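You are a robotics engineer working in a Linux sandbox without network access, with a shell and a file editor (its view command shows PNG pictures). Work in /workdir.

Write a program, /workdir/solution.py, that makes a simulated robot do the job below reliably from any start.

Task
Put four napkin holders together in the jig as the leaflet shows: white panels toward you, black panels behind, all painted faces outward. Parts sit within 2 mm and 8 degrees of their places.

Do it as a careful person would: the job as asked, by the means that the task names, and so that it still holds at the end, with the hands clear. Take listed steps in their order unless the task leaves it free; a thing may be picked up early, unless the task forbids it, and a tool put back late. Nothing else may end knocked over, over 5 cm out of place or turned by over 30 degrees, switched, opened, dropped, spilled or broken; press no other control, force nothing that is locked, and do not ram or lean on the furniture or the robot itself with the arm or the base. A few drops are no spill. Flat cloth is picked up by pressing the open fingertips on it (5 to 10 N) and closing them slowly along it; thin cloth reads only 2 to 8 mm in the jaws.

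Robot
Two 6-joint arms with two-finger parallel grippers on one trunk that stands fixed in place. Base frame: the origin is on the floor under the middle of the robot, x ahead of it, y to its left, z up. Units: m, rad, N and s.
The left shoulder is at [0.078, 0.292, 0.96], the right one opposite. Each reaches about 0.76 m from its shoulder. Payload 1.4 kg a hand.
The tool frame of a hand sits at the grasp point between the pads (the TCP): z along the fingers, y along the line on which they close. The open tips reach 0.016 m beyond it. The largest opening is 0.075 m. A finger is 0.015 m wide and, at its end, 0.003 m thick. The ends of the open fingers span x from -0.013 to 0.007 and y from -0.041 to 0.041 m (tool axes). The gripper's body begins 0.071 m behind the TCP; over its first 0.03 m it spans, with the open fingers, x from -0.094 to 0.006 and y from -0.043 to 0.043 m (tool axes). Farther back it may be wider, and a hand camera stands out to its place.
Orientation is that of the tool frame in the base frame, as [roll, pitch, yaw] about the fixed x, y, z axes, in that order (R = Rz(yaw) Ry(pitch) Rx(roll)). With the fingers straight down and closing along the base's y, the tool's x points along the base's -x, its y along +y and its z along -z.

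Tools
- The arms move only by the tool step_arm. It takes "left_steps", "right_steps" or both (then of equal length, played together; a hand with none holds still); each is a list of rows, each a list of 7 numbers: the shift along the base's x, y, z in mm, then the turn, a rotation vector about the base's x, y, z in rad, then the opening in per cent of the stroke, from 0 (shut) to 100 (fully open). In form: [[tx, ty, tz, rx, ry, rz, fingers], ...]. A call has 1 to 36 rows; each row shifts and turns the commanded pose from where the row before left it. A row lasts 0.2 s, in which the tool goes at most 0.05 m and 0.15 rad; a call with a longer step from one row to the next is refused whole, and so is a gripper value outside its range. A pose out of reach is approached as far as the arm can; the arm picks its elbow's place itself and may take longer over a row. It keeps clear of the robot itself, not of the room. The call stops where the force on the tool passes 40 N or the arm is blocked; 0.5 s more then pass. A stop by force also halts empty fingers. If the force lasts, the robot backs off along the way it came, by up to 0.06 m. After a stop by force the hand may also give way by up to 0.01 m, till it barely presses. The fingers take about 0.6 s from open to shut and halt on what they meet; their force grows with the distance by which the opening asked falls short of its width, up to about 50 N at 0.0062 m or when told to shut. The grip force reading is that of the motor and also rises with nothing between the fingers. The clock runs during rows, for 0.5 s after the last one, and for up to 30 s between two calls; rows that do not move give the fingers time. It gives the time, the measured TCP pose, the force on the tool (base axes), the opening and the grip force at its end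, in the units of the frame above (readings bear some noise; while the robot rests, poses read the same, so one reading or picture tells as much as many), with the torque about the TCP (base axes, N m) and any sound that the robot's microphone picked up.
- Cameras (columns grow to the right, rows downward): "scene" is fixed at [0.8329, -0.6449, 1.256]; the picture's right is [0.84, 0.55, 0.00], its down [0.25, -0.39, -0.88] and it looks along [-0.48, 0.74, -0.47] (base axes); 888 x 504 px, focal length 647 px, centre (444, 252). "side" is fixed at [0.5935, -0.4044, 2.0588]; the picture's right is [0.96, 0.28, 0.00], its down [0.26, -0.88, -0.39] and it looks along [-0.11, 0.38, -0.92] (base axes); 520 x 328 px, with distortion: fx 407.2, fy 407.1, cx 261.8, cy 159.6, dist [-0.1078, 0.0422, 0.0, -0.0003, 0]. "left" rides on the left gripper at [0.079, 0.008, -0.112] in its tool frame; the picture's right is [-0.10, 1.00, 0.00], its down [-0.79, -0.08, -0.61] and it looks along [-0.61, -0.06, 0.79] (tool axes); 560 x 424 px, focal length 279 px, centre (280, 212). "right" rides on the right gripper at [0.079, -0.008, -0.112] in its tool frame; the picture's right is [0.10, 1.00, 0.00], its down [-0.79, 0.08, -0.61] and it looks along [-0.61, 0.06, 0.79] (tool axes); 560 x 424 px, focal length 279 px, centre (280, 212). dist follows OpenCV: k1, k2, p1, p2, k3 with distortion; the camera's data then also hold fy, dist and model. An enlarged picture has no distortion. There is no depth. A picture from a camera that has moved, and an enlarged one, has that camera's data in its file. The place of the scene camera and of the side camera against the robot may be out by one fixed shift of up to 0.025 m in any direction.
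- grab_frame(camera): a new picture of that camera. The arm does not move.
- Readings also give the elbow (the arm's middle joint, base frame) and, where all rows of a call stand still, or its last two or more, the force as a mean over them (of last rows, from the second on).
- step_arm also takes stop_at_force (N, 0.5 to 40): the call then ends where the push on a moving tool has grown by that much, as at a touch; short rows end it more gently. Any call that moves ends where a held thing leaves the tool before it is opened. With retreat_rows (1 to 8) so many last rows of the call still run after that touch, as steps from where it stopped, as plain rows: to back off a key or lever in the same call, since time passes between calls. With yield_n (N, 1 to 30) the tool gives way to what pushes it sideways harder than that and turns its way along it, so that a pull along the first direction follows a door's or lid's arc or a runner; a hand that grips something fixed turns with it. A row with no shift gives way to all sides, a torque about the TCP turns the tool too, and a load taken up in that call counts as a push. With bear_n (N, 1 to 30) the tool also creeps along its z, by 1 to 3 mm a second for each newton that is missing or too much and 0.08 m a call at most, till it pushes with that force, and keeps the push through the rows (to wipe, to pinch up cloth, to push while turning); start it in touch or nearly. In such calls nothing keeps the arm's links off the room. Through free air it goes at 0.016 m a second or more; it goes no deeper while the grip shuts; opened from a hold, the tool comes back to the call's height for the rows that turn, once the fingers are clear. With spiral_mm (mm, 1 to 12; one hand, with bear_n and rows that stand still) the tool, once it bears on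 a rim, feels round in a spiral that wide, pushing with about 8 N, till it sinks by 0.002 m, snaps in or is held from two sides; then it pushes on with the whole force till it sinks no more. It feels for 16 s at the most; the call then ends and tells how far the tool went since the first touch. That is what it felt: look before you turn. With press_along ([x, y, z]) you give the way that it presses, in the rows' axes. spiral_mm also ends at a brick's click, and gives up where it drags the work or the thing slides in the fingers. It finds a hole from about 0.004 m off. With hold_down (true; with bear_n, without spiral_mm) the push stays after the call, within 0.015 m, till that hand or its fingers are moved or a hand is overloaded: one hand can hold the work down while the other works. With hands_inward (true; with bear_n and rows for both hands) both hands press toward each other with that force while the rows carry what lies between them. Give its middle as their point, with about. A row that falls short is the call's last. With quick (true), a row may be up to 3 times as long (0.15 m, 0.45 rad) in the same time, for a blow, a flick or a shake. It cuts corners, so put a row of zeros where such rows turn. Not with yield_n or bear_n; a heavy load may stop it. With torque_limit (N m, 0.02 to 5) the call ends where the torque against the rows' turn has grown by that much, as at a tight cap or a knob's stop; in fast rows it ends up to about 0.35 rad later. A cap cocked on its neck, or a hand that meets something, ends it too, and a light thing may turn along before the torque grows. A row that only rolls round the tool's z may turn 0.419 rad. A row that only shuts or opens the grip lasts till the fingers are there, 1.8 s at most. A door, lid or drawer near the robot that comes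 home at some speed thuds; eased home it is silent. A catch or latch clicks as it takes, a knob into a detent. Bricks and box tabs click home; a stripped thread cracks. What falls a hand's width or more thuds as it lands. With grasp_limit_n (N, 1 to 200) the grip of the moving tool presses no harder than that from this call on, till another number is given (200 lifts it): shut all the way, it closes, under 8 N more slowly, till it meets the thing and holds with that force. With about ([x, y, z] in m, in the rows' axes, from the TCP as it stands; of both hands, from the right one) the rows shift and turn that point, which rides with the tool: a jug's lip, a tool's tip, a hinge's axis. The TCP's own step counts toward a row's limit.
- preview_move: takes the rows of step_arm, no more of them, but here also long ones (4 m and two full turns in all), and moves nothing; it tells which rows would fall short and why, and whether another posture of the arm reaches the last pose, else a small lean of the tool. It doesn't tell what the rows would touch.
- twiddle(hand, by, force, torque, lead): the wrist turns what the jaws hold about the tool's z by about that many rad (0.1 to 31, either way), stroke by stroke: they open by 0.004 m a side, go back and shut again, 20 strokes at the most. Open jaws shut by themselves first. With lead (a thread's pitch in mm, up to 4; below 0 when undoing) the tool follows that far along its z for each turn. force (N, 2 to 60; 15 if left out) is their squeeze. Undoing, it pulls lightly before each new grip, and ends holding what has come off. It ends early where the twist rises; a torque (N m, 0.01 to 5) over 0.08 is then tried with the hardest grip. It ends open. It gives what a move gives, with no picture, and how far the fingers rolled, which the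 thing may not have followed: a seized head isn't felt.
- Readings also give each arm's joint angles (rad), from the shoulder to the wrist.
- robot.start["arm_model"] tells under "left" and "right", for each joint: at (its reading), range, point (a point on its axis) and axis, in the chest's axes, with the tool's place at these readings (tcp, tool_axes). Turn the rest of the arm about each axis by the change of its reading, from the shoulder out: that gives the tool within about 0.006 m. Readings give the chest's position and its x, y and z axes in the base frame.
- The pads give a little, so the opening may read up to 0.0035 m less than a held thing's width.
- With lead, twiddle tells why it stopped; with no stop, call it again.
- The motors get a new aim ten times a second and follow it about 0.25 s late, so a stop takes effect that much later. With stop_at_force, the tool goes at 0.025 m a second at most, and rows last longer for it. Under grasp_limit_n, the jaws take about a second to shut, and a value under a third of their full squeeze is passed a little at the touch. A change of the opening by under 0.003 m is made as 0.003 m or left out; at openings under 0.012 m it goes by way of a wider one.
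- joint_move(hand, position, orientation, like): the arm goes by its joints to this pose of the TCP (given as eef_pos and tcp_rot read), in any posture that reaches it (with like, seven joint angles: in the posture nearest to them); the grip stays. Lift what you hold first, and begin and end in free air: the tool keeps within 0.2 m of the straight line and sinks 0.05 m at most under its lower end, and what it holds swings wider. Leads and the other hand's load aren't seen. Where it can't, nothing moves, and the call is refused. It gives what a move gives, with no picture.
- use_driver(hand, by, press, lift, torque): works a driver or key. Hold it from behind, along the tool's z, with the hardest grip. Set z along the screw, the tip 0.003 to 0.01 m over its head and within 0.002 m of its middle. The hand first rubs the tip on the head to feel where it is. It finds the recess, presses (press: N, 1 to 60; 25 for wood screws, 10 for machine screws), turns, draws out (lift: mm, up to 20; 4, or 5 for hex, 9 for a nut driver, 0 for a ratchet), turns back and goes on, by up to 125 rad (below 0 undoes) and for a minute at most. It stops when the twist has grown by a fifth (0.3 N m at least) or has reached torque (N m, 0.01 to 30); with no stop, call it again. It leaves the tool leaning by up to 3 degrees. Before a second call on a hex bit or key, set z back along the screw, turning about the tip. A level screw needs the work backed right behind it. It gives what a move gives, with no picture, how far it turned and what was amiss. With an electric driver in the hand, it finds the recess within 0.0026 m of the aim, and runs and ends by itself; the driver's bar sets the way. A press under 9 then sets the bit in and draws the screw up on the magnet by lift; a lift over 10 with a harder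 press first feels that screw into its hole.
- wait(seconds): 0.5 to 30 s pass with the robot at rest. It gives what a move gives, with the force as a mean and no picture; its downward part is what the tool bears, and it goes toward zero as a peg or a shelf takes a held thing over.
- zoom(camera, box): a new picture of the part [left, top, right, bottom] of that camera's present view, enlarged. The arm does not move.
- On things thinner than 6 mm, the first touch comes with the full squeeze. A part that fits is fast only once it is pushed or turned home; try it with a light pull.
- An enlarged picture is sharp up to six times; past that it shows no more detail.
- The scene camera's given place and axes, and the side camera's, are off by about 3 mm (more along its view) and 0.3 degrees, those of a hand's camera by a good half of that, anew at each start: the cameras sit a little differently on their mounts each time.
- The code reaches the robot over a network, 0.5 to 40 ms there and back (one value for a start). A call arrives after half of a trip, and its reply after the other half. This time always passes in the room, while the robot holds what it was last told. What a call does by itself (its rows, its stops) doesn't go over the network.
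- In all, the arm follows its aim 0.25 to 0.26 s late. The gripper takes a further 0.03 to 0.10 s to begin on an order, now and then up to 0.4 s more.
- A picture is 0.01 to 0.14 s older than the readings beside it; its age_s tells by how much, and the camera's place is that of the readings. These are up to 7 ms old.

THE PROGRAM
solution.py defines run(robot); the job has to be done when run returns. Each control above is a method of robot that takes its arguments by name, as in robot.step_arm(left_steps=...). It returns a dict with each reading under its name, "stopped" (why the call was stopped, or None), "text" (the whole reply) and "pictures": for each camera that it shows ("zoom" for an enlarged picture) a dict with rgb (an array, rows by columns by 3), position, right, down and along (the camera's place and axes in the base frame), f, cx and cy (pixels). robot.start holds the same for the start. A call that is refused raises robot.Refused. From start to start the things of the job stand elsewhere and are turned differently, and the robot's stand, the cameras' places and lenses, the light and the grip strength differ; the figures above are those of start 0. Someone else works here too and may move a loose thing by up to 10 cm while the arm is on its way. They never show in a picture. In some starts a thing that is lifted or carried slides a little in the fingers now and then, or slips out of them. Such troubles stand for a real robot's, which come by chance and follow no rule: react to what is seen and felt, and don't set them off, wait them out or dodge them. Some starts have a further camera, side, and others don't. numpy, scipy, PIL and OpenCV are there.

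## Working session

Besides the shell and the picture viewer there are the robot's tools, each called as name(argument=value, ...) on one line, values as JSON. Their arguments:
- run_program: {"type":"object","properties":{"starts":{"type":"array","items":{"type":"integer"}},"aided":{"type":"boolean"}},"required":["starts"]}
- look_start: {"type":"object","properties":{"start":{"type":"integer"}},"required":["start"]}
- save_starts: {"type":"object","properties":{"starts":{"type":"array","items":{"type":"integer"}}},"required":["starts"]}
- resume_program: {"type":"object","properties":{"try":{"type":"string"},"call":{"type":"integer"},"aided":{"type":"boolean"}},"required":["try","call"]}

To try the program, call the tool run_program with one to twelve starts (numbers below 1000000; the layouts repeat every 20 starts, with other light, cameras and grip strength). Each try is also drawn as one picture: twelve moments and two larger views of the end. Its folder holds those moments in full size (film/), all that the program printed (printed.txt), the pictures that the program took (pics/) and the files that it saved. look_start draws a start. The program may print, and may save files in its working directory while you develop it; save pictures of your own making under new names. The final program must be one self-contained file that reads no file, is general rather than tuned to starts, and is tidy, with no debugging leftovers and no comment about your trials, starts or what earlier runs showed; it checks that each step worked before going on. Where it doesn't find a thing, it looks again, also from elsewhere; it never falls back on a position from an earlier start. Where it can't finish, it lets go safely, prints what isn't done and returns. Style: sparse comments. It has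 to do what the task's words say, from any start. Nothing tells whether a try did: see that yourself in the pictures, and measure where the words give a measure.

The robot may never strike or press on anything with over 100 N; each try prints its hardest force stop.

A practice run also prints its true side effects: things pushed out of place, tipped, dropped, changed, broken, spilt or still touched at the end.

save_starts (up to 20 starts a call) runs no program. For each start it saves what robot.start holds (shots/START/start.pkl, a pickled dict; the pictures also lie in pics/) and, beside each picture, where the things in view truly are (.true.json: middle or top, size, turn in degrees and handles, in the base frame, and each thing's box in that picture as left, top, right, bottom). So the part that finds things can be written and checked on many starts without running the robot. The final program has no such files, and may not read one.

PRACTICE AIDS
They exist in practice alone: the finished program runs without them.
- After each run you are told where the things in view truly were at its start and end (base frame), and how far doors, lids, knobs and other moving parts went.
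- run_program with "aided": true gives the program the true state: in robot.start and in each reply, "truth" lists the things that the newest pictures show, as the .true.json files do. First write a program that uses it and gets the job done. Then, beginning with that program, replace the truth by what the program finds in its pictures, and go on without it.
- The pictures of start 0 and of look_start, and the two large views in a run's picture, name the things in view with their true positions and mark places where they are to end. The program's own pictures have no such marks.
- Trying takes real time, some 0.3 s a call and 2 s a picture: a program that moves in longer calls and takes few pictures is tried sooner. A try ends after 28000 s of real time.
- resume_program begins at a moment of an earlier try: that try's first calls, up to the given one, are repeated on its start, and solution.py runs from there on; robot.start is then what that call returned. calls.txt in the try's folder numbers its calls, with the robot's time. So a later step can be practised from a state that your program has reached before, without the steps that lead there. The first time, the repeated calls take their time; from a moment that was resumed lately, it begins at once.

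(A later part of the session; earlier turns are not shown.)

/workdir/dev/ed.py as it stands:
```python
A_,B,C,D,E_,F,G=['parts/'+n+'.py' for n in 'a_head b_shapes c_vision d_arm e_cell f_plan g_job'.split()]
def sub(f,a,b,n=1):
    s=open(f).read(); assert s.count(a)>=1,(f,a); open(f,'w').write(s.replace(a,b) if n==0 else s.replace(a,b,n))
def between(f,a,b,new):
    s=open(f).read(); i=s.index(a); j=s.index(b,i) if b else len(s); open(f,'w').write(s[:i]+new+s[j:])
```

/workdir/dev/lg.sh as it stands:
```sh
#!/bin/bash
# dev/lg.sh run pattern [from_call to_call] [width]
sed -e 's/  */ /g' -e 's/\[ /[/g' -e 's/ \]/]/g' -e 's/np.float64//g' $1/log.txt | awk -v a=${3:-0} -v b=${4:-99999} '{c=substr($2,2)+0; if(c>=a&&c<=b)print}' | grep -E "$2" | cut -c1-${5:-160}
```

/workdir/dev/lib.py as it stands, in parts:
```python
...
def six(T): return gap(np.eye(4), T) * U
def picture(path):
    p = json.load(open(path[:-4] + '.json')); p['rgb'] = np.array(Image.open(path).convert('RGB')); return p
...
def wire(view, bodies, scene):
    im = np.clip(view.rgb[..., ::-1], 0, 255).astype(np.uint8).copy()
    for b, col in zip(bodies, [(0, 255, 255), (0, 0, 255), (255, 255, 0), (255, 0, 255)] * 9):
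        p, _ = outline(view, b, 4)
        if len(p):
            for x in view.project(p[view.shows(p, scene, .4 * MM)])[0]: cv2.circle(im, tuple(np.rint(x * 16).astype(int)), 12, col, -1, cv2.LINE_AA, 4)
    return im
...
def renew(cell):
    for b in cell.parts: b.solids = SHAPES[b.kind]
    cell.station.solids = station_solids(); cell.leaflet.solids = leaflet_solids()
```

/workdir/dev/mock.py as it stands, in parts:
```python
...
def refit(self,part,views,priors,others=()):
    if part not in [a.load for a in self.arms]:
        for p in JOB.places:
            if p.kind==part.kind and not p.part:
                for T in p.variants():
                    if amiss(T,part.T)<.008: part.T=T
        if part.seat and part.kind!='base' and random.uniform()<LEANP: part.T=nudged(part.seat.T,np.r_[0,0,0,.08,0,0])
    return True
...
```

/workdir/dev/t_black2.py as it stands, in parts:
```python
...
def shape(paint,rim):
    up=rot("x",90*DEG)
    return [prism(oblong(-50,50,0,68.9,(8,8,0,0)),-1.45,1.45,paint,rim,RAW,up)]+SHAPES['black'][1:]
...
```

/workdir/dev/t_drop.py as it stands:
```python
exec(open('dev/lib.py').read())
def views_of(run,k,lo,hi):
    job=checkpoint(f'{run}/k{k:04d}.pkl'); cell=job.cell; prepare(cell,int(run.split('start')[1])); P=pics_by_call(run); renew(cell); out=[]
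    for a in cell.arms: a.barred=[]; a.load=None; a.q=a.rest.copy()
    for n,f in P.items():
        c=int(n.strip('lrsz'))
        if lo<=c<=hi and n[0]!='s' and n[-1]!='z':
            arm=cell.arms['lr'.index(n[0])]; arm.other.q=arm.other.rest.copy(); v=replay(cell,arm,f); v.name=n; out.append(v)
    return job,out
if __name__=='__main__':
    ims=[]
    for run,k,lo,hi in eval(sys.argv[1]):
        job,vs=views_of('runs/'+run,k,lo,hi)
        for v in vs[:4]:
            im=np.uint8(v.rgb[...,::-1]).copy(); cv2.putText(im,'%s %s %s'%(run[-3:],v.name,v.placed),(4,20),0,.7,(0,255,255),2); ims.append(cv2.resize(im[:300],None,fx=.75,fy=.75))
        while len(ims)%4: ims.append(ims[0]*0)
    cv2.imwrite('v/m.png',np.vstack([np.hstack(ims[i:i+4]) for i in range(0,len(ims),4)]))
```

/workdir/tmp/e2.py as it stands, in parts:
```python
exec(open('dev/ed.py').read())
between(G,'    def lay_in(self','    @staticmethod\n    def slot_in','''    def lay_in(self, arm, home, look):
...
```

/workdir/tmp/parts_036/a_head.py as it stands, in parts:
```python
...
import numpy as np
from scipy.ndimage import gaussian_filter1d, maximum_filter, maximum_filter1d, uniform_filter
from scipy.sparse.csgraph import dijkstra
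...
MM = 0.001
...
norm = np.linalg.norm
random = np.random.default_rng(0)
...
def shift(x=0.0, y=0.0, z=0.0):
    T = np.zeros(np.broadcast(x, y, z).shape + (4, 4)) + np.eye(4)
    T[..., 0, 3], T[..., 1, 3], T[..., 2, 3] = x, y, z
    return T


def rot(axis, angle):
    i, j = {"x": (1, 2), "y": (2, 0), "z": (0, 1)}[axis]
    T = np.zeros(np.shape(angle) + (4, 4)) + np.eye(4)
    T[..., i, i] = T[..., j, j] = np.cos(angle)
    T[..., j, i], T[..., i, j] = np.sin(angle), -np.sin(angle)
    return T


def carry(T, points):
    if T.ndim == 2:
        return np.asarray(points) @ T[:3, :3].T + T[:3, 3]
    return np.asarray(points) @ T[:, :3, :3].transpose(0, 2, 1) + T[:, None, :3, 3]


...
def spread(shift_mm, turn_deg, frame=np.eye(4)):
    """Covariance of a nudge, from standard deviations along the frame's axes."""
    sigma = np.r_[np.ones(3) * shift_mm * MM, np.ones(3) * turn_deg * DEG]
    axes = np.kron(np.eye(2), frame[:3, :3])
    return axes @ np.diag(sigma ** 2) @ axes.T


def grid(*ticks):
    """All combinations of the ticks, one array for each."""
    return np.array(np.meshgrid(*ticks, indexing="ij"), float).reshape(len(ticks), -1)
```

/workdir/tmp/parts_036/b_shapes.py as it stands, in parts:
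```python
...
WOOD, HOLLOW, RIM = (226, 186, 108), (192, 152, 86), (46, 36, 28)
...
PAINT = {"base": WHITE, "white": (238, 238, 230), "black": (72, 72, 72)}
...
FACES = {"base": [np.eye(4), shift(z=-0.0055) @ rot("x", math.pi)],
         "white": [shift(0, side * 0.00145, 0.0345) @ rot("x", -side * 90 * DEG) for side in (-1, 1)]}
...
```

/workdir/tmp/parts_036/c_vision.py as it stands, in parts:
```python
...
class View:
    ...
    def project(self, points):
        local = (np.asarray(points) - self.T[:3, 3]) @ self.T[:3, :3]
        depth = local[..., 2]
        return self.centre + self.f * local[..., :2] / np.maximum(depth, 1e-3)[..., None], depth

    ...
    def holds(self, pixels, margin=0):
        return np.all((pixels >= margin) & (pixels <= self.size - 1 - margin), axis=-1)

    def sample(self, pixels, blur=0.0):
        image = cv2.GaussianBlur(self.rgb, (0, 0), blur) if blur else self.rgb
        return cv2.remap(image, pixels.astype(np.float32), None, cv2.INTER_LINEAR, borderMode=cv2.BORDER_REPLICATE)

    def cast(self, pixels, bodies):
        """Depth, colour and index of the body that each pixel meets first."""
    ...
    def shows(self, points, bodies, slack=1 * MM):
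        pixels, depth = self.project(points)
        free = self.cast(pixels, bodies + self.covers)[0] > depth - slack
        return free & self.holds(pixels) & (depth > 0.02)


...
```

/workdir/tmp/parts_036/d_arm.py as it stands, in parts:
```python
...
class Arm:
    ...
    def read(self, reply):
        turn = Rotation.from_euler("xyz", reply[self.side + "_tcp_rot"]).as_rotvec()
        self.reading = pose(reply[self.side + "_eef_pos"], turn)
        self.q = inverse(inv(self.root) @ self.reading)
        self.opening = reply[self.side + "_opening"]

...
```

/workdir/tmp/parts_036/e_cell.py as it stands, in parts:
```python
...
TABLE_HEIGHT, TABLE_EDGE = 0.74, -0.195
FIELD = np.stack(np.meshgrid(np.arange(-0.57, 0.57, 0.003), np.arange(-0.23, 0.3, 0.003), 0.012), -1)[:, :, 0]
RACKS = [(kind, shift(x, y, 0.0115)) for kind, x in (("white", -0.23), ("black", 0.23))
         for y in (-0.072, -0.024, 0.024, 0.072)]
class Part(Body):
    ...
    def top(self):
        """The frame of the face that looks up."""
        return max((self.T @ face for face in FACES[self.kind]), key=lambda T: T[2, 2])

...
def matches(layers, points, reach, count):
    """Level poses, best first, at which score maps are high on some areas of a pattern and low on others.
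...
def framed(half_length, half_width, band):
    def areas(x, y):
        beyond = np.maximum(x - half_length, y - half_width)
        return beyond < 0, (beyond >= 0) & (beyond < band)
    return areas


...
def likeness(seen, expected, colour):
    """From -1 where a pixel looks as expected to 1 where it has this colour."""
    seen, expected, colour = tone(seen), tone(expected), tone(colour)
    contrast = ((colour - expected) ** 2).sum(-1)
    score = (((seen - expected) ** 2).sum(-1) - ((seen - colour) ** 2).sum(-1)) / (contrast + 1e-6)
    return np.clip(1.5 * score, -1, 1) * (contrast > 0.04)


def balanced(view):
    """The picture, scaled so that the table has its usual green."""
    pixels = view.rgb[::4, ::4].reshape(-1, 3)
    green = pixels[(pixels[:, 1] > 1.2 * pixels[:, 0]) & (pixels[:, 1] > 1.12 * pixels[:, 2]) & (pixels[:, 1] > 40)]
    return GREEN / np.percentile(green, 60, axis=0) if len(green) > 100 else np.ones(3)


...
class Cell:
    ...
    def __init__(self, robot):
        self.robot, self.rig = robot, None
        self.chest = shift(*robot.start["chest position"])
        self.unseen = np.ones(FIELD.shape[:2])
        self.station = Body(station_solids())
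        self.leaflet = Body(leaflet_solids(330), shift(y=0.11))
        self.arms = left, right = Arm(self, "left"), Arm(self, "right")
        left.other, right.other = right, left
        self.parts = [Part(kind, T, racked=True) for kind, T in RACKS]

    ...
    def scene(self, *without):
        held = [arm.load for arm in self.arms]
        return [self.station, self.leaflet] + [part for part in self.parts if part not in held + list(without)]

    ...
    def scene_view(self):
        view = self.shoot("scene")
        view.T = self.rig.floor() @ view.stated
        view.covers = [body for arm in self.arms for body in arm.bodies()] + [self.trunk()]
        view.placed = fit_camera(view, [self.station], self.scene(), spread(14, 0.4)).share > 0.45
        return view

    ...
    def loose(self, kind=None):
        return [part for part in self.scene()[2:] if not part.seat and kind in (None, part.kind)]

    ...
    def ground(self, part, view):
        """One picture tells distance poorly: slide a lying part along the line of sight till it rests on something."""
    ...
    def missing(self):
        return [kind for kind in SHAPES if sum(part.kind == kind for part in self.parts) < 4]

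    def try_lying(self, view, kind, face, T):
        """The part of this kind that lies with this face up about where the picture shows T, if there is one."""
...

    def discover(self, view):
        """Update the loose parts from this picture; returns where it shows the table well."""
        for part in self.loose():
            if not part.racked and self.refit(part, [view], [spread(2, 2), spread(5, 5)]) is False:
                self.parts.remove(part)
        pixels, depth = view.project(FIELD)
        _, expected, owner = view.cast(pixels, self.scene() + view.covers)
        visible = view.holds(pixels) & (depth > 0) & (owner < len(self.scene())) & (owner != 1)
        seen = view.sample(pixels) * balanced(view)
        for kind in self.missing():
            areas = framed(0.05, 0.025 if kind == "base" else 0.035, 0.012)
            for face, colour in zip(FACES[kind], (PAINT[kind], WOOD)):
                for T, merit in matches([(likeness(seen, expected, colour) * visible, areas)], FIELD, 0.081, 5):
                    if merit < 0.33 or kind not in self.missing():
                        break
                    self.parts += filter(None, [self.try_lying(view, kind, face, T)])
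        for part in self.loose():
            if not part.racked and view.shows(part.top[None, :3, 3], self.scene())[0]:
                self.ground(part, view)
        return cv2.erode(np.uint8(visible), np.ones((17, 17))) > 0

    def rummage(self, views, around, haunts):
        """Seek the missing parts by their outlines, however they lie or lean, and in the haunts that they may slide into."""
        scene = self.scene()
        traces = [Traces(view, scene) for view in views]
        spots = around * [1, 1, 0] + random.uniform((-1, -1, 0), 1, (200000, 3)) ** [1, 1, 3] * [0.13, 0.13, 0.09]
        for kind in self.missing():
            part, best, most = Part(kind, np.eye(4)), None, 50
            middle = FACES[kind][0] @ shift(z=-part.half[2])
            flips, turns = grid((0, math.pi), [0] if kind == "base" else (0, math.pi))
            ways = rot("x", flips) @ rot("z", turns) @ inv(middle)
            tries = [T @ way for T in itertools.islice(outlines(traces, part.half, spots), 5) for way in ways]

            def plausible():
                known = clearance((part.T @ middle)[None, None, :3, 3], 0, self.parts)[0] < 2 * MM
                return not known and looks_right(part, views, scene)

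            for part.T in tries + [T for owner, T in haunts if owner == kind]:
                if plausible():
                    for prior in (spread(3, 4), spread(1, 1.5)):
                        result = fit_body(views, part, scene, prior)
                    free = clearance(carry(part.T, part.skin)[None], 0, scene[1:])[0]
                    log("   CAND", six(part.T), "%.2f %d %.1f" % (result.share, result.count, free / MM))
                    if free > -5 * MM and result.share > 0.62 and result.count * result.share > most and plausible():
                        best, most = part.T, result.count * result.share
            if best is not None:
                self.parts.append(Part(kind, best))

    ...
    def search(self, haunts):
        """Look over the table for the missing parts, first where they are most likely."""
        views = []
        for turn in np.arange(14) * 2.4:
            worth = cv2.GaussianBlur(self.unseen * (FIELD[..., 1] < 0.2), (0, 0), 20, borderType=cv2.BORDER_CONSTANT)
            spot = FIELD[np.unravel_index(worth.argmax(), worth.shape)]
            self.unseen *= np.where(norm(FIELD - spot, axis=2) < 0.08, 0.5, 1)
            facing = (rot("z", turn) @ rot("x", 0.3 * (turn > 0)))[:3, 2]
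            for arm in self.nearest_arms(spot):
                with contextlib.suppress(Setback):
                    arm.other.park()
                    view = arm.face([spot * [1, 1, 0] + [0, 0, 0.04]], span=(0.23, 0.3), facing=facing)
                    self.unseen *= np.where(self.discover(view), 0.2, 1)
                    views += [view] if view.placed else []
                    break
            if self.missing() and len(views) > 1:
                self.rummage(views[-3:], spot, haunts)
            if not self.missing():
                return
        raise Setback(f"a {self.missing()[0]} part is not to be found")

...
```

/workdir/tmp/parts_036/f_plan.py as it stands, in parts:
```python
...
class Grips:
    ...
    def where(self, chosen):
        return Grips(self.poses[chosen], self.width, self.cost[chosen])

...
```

View /workdir/v/m.png

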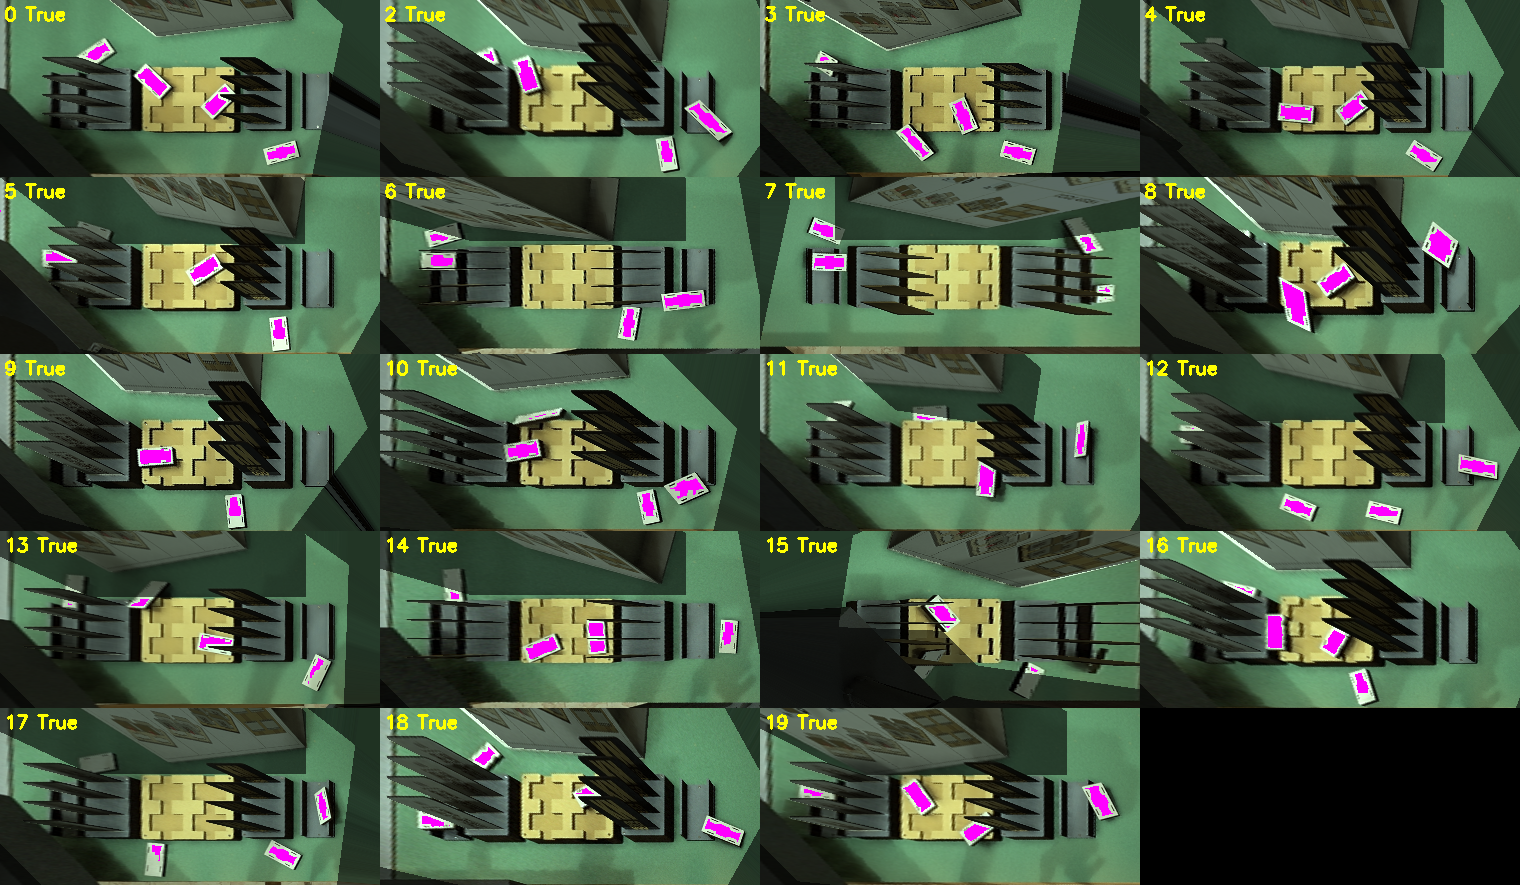

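```bash
cd /workdir && cat > /tmp/e1.py <<'EOF'
exec(open('dev/ed.py').read())
sub(E_,'''        self.unseen = np.ones(FIELD.shape[:2])
''','''        self.unseen = np.where(abs(FIELD[..., 0]) < 0.48, 1, 0.2)
        self.hints = np.zeros_like(self.unseen)
''')
between(E_,'    def discover(self, view):','    def rummage(','''    def signs(self, view):
        """Where a picture shows the table, and how much it looks there like each face of each missing kind."""
        pixels, depth = view.project(FIELD)
        met, expected, owner = view.cast(pixels, self.scene() + view.covers)
        visible = view.holds(pixels) & (depth > 0) & (met > depth - 0.03) & (owner < len(self.scene())) & (owner != 1)
        seen = view.sample(pixels) * balanced(view)
        return visible, [(kind, face, likeness(seen, expected, colour) * visible)
                         for kind in self.missing() for face, colour in zip(FACES[kind], (PAINT[kind], WOOD))]

    def tally(self, view):
        """Note how much of the table this picture covers, and where it hints at a missing part."""
        visible, signs = self.signs(view)
        covered = minimum_filter(visible & (FIELD[..., 1] > TABLE_EDGE), 5)
        self.unseen *= np.where(covered, 0.25, 1)
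        self.hints *= ~covered
        for *_, score in signs:
            self.hints = np.maximum(self.hints, covered * minimum_filter(score, 5))

    def discover(self, view):
        """Update the loose parts from this picture."""
        for part in self.loose():
            if not part.racked and self.refit(part, [view], [spread(2, 2), spread(5, 5)]) is False:
                self.parts.remove(part)
        for kind, face, score in self.signs(view)[1]:
            for T, merit in matches([(score, framed(0.05, 0.025 if kind == "base" else 0.035, 0.012))], FIELD, 0.081, 5):
                if merit < 0.33 or kind not in self.missing():
                    break
                self.parts += filter(None, [self.try_lying(view, kind, face, T)])
        for part in self.loose():
            if not part.racked and view.shows(part.top[None, :3, 3], self.scene())[0]:
                self.ground(part, view)
        self.tally(view)

''')
sub(E_,'''        views = []
        for turn in np.arange(14) * 2.4:
            worth = cv2.GaussianBlur(self.unseen * (FIELD[..., 1] < 0.2), (0, 0), 20, borderType=cv2.BORDER_CONSTANT)
''','''        views, overview = [], self.scene_view()
        if overview.placed:
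            self.tally(overview)
        for turn in random.uniform(0, 6) + np.arange(14) * 2.4:
            worth = self.unseen * (1 + 200 * self.hints) * (FIELD[..., 1] < 0.2) * (FIELD[..., 1] > TABLE_EDGE)
            worth = cv2.GaussianBlur(worth, (0, 0), 20, borderType=cv2.BORDER_CONSTANT)
''')
sub(E_,'rot("x", 0.3 * (turn > 0))','rot("x", 0.3 * bool(views))')
sub(E_,'''                    self.unseen *= np.where(self.discover(view), 0.2, 1)
''','''                    self.discover(view)
''')
sub(E_,'''            self.unseen *= np.where(self.discover(view), 0.2, 1)
''','''            self.discover(view)
''')
sub(A_,'maximum_filter1d, uniform_filter','maximum_filter1d, minimum_filter, uniform_filter')
EOF
python3 /tmp/e1.py; cat dev/t_rum3.py; cat dev/mockall.sh; cat dev/mock.py; for r in runs/034*; do echo == $r; dev/lg.sh $r "DROP|FOUND|SEARCH|not to be found" 2>/dev/null | cut -c1-130; done
```

```text
exec(open('dev/t_rum.py').read().split("if __name__")[0])
_fb=fit_body; IMS=[]
def fit_body(v,p,s,pr):
    r=_fb(v,p,s,pr); print('     fit',six(p.T),'%.2f %d'%(r.share,r.count)); IMS.append(np.hstack([crop(draw(x,[p],s+[p]),x,p) for x in v])); return r
b=go('runs/023_start115',453,['r469','l475','l486'],lambda c:[p for p in c.parts if not p.racked and not p.seat][0],[0,-.1,0])
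cv2.imwrite('v/m.png',np.vstack(IMS[1:4:2]))
#!/bin/bash
# dev/mockall.sh first last
cd /workdir; m=$(( ($1+$2)/2 ))
(OMP_NUM_THREADS=1 python3 dev/mock.py $(seq $1 $m) > tmp/m1.txt 2>&1 & OMP_NUM_THREADS=1 python3 dev/mock.py $(seq $((m+1)) $2) > tmp/m2.txt 2>&1; wait)
cat tmp/m1.txt tmp/m2.txt | grep -E "^[0-9]+ |Error" | cut -c1-${3:-220}
"""Kinematic dry run of the whole job from true layouts."""
exec(open('dev/lib.py').read())
import traceback, collections
V=os.environ.get('V'); LEANP=float(os.environ.get('LEANP',0))
def log(*a):
    if V and a[0] in('CHOOSE','HOLD','SETBACK'): print('   ',*a)
    if a[0]=='SETBACK': EV.append('!'+str(a[1])[:40])
class Robot:
    class Refused(Exception): pass
    def wait(s,seconds): return s.step_arm()
    def __init__(s,start):
        s.start=Fake(start).start; s.hold={}; s.t=0
        s.T={h:pose(s.start[h+'_eef_pos'],Rotation.from_euler('xyz',s.start[h+'_tcp_rot']).as_rotvec()) for h in('left','right')}; s.o={'left':.075,'right':.075}
    def step_arm(s,**k):
        for h in s.T:
            for r in k.get(h+'_steps',[]):
                assert norm(r[:3])<=50 and norm(r[3:6])<=.15,r
                s.T[h]=nudged(s.T[h],np.r_[np.array(r[:3])*MM,r[3:6]]); s.o[h]=r[6]*.00075; s.t+=.2
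        s.t+=.5; out={'stopped':None}
        for h in s.T: out.update({h+'_eef_pos':s.T[h][:3,3],h+'_tcp_rot':Rotation.from_matrix(s.T[h][:3,:3]).as_euler('xyz'),h+'_opening':max(s.o[h],s.hold.get(h,0))})
        return out
class Dummy: placed=True
Arm.locate=lambda s,b=None:Dummy(); Arm.shoot=lambda s,b=None:Dummy()
def refit(self,part,views,priors,others=()):
    if part not in [a.load for a in self.arms]:
        for p in JOB.places:
            if p.kind==part.kind and not p.part:
                for T in p.variants():
                    if amiss(T,part.T)<.008: part.T=T
        if part.seat and part.kind!='base' and random.uniform()<LEANP: part.T=nudged(part.seat.T,np.r_[0,0,0,.08,0,0])
    return True
Cell.refit=refit; Cell.ground=lambda *a:None; Cell.forget=lambda *a:None
_clasp=Job.clasp
def clasp(self,arm,part,width): self.cell.robot.hold[arm.side]=width-.001; _clasp(self,arm,part,width)
Job.clasp=clasp
def wrap(n,f):
    def g(self,*a):
        if len(EV)>90: raise RuntimeError('loop')
        if V and n=='drag': print('   drag',six(a[0].T).round())
        EV.append(n[0]+(a[0].side[0].upper() if hasattr(a[0],'side') else '')); 
        for arm in self.cell.arms:
            if not arm.load: self.cell.robot.hold[arm.side]=0
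        return f(self,*a)
    setattr(Job,n,g)
for n in('pick','insert','hand_over','lay_down','drag','right'): wrap(n,getattr(Job,n))
def setup(start,seed):
    global JOB,EV,random
    random=np.random.default_rng(seed); EV=[]
    w=pickle.load(open(f'tmp/lay_{start}.pkl','rb'))
    JOB=job=Job(Robot(start)); cell=job.cell; cell.rig=Rig(w['station'],False)
    for arm in cell.arms: cell.rig.state[arm.block][:9]=random.normal(size=9)*np.r_[.8,.6,.6,2.8,1.6,2.2,.3,.3,.3]*DEG+np.r_[[0]*6,.2,.5,.6]*DEG
    if seed>=20: cell.rig.state[:2]=random.normal(size=2)*.007
    cell.leaflet=Body(leaflet_solids(),w['leaflet']); cell.parts+=[Part('base',T) for T in w['bases']]
    return job
if __name__=='__main__':
  for a in sys.argv[1:]:
    job=setup(int(a)%20,int(a)); t=time.time(); r='ok'
    try: job.work()
    except Setback as e: r='GAVE UP'
    except Exception: traceback.print_exc(); r='CRASH'
    print(a,r,'%.0fs sim %.0f'%(time.time()-t,job.cell.robot.t),' '.join(EV).replace('iL','iL|').replace('iR','iR|').replace('| ','|')[:330],flush=True)
== runs/034_start100
 38.7 c16 SEARCH
 80.6 c28 FOUND base [265.02 -156.97 5.5 -0.01 0. 15.23] up 1.00
 80.6 c30 FOUND base [-298.78 142.86 6.97 -1.82 0.58 34.39] up 1.00
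 493.2 c295 SETBACK DROP black at [230. 23. 49.]
 495.4 c297 SEARCH
 543.9 c310 FOUND black [230.21 23.62 11.76 -2.51 0.01 -0.03] up 0.04
 692.8 c375 SETBACK DROP black at [65. 63. 85.]
 695.1 c377 SEARCH
 707.2 c383 FOUND black [69.37 73.24 28.26 5.96 146.83 101.33] up 0.93
 884.7 c473 SETBACK DROP white at [-155. -32. 126.]
 887.0 c475 SEARCH
1070.0 c517 SETBACK a white part is not to be found
1070.0 c517 SEARCH
== runs/034_start101
 40.3 c13 SEARCH
 171.1 c44 FOUND base [241.04 -153.85 5.41 -0. -0.01 159.91] up 1.00
 171.1 c46 FOUND base [-201.04 122.5 5.4 -0.01 0.01 7.54] up 1.00
 327.5 c165 SEARCH
 350.6 c172 FOUND base [-199.76 122.26 6.79 -2.62 0.06 7.53] up 1.00
 382.8 c185 SEARCH
 405.4 c191 FOUND base [-200.3 122.47 7.38 -0.76 -2.01 7.13] up 1.00
 427.4 c205 SEARCH
 435.5 c208 FOUND base [-198.9 131.22 7.69 -3.39 -1.29 6.93] up 1.00
 458.5 c220 SEARCH
 482.6 c225 FOUND base [-339.61 150.75 5.56 0. 0. 8.99] up 1.00
 608.5 c318 SETBACK DROP black at [230. 73. 62.]
 610.8 c320 SEARCH
 858.0 c375 SETBACK a black part is not to be found
 858.0 c375 SEARCH
== runs/034_start103
 40.8 c16 SEARCH
 81.0 c27 FOUND base [194.24 -158.73 5.58 -0.04 -0.01 163.7] up 1.00
 81.0 c29 FOUND base [-370.95 107.63 13.28 -12.42 2.5 154.62] up 0.99
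 168.6 c92 SEARCH
 172.2 c94 FOUND base [-187.97 -165.54 5.54 0.01 0.02 115.53] up 1.00
 309.2 c180 SEARCH
 312.6 c182 FOUND base [-183.12 -162.68 5.51 -0.01 0. 116.07] up 1.00
 325.6 c192 SEARCH
 328.7 c194 FOUND base [-177.63 -158.73 7.21 -0.86 1.94 116.28] up 1.00
 377.2 c220 SEARCH
 386.9 c223 FOUND base [-177.56 -158.67 6.62 0.84 2.25 116.28] up 1.00
 442.2 c255 SEARCH
 453.0 c259 FOUND base [-177.49 -158.67 6.97 0.55 2.57 116.28] up 1.00
== runs/034_start104
 38.6 c15 SEARCH
 84.3 c27 FOUND base [274.42 -163.89 6.88 0.73 3.8 147.53] up 1.00
 84.3 c29 FOUND base [-364.13 143.64 5.42 -0. -0. 88.47] up 1.00
== runs/034_start107
 39.8 c13 SEARCH
 164.5 c45 FOUND base [458.08 -48.91 15.93 -0.27 8.23 -1.34] up 0.99
 164.5 c47 FOUND base [-374.83 46.44 19.48 0.04 -0.97 -1.88] up 1.00
 164.5 c49 FOUND base [392.94 126.21 12.98 -8.04 5.64 101.] up 0.99
 164.5 c51 FOUND base [-362.87 136.65 5.45 -0.01 0. 158.56] up 1.00
 363.0 c183 SETBACK DROP base at [-108. -109. 62.]
 365.5 c185 SEARCH
 377.5 c189 FOUND base [-113.86 -122.47 5.42 0. 0. 2.] up 1.00
 605.8 c374 SEARCH
 611.7 c377 FOUND base [-495.45 137.05 7.31 -1.7 2.53 162.44] up 1.00
 699.2 c406 SEARCH
 706.0 c409 FOUND base [-509.35 103.72 6.85 -0.38 2.71 156.75] up 1.00
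 926.3 c558 SETBACK DROP black at [230. 24. 49.]
 928.6 c560 SEARCH
1167.3 c613 SETBACK a black part is not to be found
1167.3 c613 SEARCH
1376.4 c660 FOUND black [230.11 24.38 12.64 1.08 -0.18 -0.26] up 0.02
== runs/034_start113
 37.8 c15 SEARCH
 311.3 c73 SETBACK a base part is not to be found
 311.3 c73 SEARCH
 400.6 c92 FOUND base [-365.82 123.08 8.61 0. 0.02 86.04] up 1.00
 424.2 c113 SETBACK DROP base at [-93. 74. 64.]
 426.7 c115 SEARCH
 431.7 c117 FOUND base [-94.04 77.46 21.53 0.01 -0. 44.63] up 1.00
1873.6 c959 SETBACK DROP white at [-60. 33. 56.]
1875.9 c961 SEARCH
2189.2 c1012 SETBACK a white part is not to be found
2189.2 c1012 SEARCH
```

```bash
cd /workdir && cat > dev/t_rum4.py <<'EOF'
exec(open('dev/t_drop.py').read().split("if __name__")[0])
def log(*a): print(*a)
CASES={100:('034_start100',475,475,517,(-155,-32)),101:('034_start101',320,320,375,(230,73)),107:('034_start107',560,560,613,(230,24)),113:('034_start113',961,961,1012,(-60,33))}
def load(c):
    run,k,lo,hi,at=CASES[c]
    f='tmp/rum_%d.pkl'%c
    job,vs=views_of('runs/'+run,k,lo,hi); job.cell.hints=np.zeros(FIELD.shape[:2])
    return job,[v for v in vs if v.placed],np.r_[at,0]*MM
if __name__=='__main__':
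  for c in map(int,sys.argv[1].split(',')):
    job,vs,at=load(c); cell=job.cell
    haunts=RACKS+[(p.kind,p.T) for p in job.places if not p.part]
    print('==',c,cell.missing(),[v.name for v in vs],six(cell.rig.station))
    for n in eval(sys.argv[2]):
        t=time.time(); cell.rummage(vs[max(0,n-3):n],at,haunts); print(n,'%.1fs'%(time.time()-t),cell.missing())
        if not cell.missing(): print('FOUND',six(cell.parts[-1].T)); break
EOF
python3 dev/t_rum4.py 100,101,107 2,3,4
```

```text
== 100 ['white'] ['l477', 'l479', 'l482', 'l484', 'l486', 'l488', 'r496', 'r499', 'l504', 'l510', 'r515', 'r517'] [474.33 126.49 740.     0.     0.   -45.02]
2 3.3s ['white']
   CAND [-63.55  26.97  23.44  -5.61  -0.29   0.14] 0.26 45 0.6
3 5.7s ['white']
   CAND [-63.47  26.24  23.4   -6.26  -0.75  -0.1 ] 0.34 53 0.2
4 5.2s ['white']
== 101 ['black'] ['r323', 'r326', 'r329', 'r332', 'r335', 'r338', 'r340', 'l345', 'r351', 'l356', 'r363', 'r365', 'l372', 'l375'] [ 477.43 -288.6   740.      0.      0.    -89.56]
   CAND [243.79 188.53  16.63 -72.44  -7.98 -29.96] 0.29 59 -3.7
   CAND [ 254.8   250.32   42.55   39.75  134.56 -101.8 ] 0.35 76 3.8
   CAND [ 249.42  237.47   58.93   -4.59 -168.06   56.37] 0.24 56 1.0
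   CAND [242.96 191.66  12.31 -28.21   0.82  -5.55] 0.59 108 -1.0
   CAND [245.29 190.48  37.94 -21.87  88.31 -30.09] 0.28 54 -4.7
   CAND [305.33 180.44  43.26 -36.39 -89.85  17.21] 0.23 52 -5.8
   CAND [243.03 207.82  20.55 -51.27  77.24 -67.46] 0.02 4 7.2
   CAND [302.33 199.73  23.74 -62.33 -73.53  52.46] 0.02 4 7.0
   CAND [303.28 193.36  40.39 -65.89 -69.28  60.24] 0.02 5 20.0
   CAND [243.35 199.23  37.55 -61.13  74.24 -72.62] 0.01 3 20.0
2 5.6s ['black']
   CAND [294.51 184.45  39.4  -33.7  -87.24  21.32] 0.35 73 -5.3
   CAND [244.35 189.05  39.33 -25.98  90.46 -28.44] 0.28 55 -5.6
   CAND [243.6  192.45  10.43 -30.59  -0.5   -7.7 ] 0.44 79 -1.3
   CAND [ 250.33  242.62   53.71   -6.62 -166.17   63.34] 0.23 53 1.1
   CAND [302.35 199.81  23.41 -62.55 -74.42  50.88] 0.02 5 4.7
   CAND [243.44 207.79  19.88 -50.5   77.94 -65.24] 0.01 3 4.9
   CAND [ 254.84  250.11   43.67   40.51  135.16 -100.12] 0.34 74 3.4
   CAND [242.03 188.42  15.42 -63.05  -3.94 -25.36] 0.19 37 0.7
   CAND [242.95 191.21  12.44 -28.41   0.78  -5.31] 0.58 106 -1.1
   CAND [ 245.51  225.87   71.4    -9.61 -173.2    46.76] 0.39 82 -1.2
   CAND [  57.05  -26.92   17.26    6.91  -11.1  -177.  ] 0.21 17 -2.5
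3 8.4s ['black']
   CAND [256.01 183.14  35.89 -96.06   5.85   2.79] 0.07 11 9.5
   CAND [ 257.36  245.4    20.05    4.21 -108.87  136.94] 0.29 40 8.9
   CAND [197.69 208.83  12.78 -77.06  73.24 -70.68] 0.01 2 -5.1
   CAND [266.64 207.77   5.61 -70.   -63.5   73.58] 0.02 3 -0.5
   CAND [261.28 195.69  11.87 -19.21   2.19  -1.49] 0.20 28 5.4
   CAND [ 249.17  213.14   74.87   -6.18 -176.89   28.21] 0.23 40 3.6
   CAND [ 251.92  249.36   38.65   25.02  131.09 -114.62] 0.26 41 1.4
   CAND [245.82 185.34  22.78 -76.14 -11.52 -12.02] 0.18 27 -2.7
   CAND [260.91 218.94  -0.17   1.64 -64.41 162.14] 0.18 17 -6.8
   CAND [ 254.31  173.42   52.53 -137.93    3.76   -0.13] 0.11 14 -0.3
   CAND [ -64.9   -23.04   17.42    3.51    3.4  -174.3 ] 0.19 8 -1.7
   CAND [  64.45  -24.56   16.27   -0.76   -6.48 -178.92] 0.17 14 -1.5
4 8.4s ['black']
== 107 ['black'] ['r563', 'r565', 'r568', 'r571', 'r574', 'r576', 'r579', 'l585', 'r591', 'l596', 'r601', 'r605', 'l611', 'l613'] [ 477.77 -293.86  740.     -0.     -0.    -90.11]
2 3.1s ['black']
   CAND [230.8   71.75  11.27   8.44   0.56   0.07] 0.32 26 5.7
3 5.8s ['black']
   CAND [230.02  72.96  11.48  13.12   0.63   0.96] 0.64 23 5.9
4 5.4s ['black']
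```

```bash
cd /workdir && sed -i 's/; cell.leaflet.solids = leaflet_solids()//' dev/lib.py && cat > dev/t_rum5.py <<'EOF'
exec(open('dev/t_rum4.py').read().split("if __name__=='__main__':\n  for c")[0])
def votes(part,view,scene):
    out=[]
    for face, raw in zip(FACES[part.kind], (False, True)):
        points = carry(part.T @ face, grid(np.linspace(-0.85, 0.85, 12), np.linspace(-0.8, 0.8, 8), 0).T * part.half)
        points = points[view.shows(points, scene + [part])]
        sight = (view.T - part.T @ face)[:3, 3]; c=(part.T @ face)[:3, 2] @ sight/norm(sight)
        if len(points)>0 and c>0:
            r, g, b = (view.sample(view.project(points)[0][None])[0] * balanced(view)).T
            out.append('%s n%d c%.2f w%.2f rgb%s'%('raw' if raw else 'paint',len(points),c,np.mean(r + 8 > 1.55 * (b + 8)),np.median([r,g,b],1).round()))
    return out
ims=[]
for c,kind,T in ((107,'black',shift(.23,.024,.0115)),(101,'black',shift(.23,.072,.0115)),(100,'white',shift(-.064,-.026,.0175))):
    job,vs,at=load(c); cell=job.cell; part=Part(kind,T); print(c,six(cell.leaflet.T))
    for v in vs[:8]:
        print(c,v.name,votes(part,v,cell.scene()))
        im=wire(v,[part],cell.scene()); cv2.putText(im,'%s %s'%(c,v.name),(4,20),0,.7,(0,255,255),2); ims.append(cv2.resize(im[:300],None,fx=.75,fy=.75))
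cv2.imwrite('v/m.png',np.vstack([np.hstack(ims[i:i+4]) for i in range(0,len(ims),4)]))
EOF
python3 dev/t_rum5.py
```

```text
107 [-85.   188.02   0.66  -0.18  -0.23 -11.2 ]
107 r563 ['raw n96 c0.02 w0.52 rgb[76. 77. 46.]']
107 r565 ['paint n36 c0.04 w0.39 rgb[30. 28. 18.]']
107 r568 ['paint n52 c0.08 w0.19 rgb[37. 39. 30.]']
107 r571 ['paint n24 c0.19 w0.12 rgb[29. 30. 24.]']
107 r574 []
107 r576 ['raw n28 c0.28 w0.82 rgb[81. 78. 39.]']
107 r579 []
107 l585 []
101 [-17.31 189.02   0.61  -0.03  -0.16  -5.  ]
101 r323 ['paint n96 c0.13 w0.41 rgb[48. 49. 37.]']
101 r326 ['paint n60 c0.07 w0.62 rgb[64. 61. 34.]']
101 r329 ['raw n45 c0.16 w0.64 rgb[ 97. 101.  56.]']
101 r332 ['raw n45 c0.09 w0.76 rgb[109. 109.  58.]']
101 r335 []
101 r338 ['raw n53 c0.16 w0.72 rgb[101. 110.  57.]']
101 r340 []
101 l345 []
100 [ 89.15 225.45   0.48  -0.05  -0.03   7.32]
100 l477 ['raw n37 c0.06 w0.08 rgb[172. 189. 156.]']
100 l479 ['raw n46 c0.29 w0.35 rgb[110. 121.  95.]']
100 l482 ['paint n91 c0.05 w0.12 rgb[157. 168. 139.]']
100 l484 []
100 l486 ['raw n96 c0.04 w0.11 rgb[156. 182. 150.]']
100 l488 ['raw n96 c0.14 w0.52 rgb[138. 126.  71.]']
100 r499 []
100 l504 []
```

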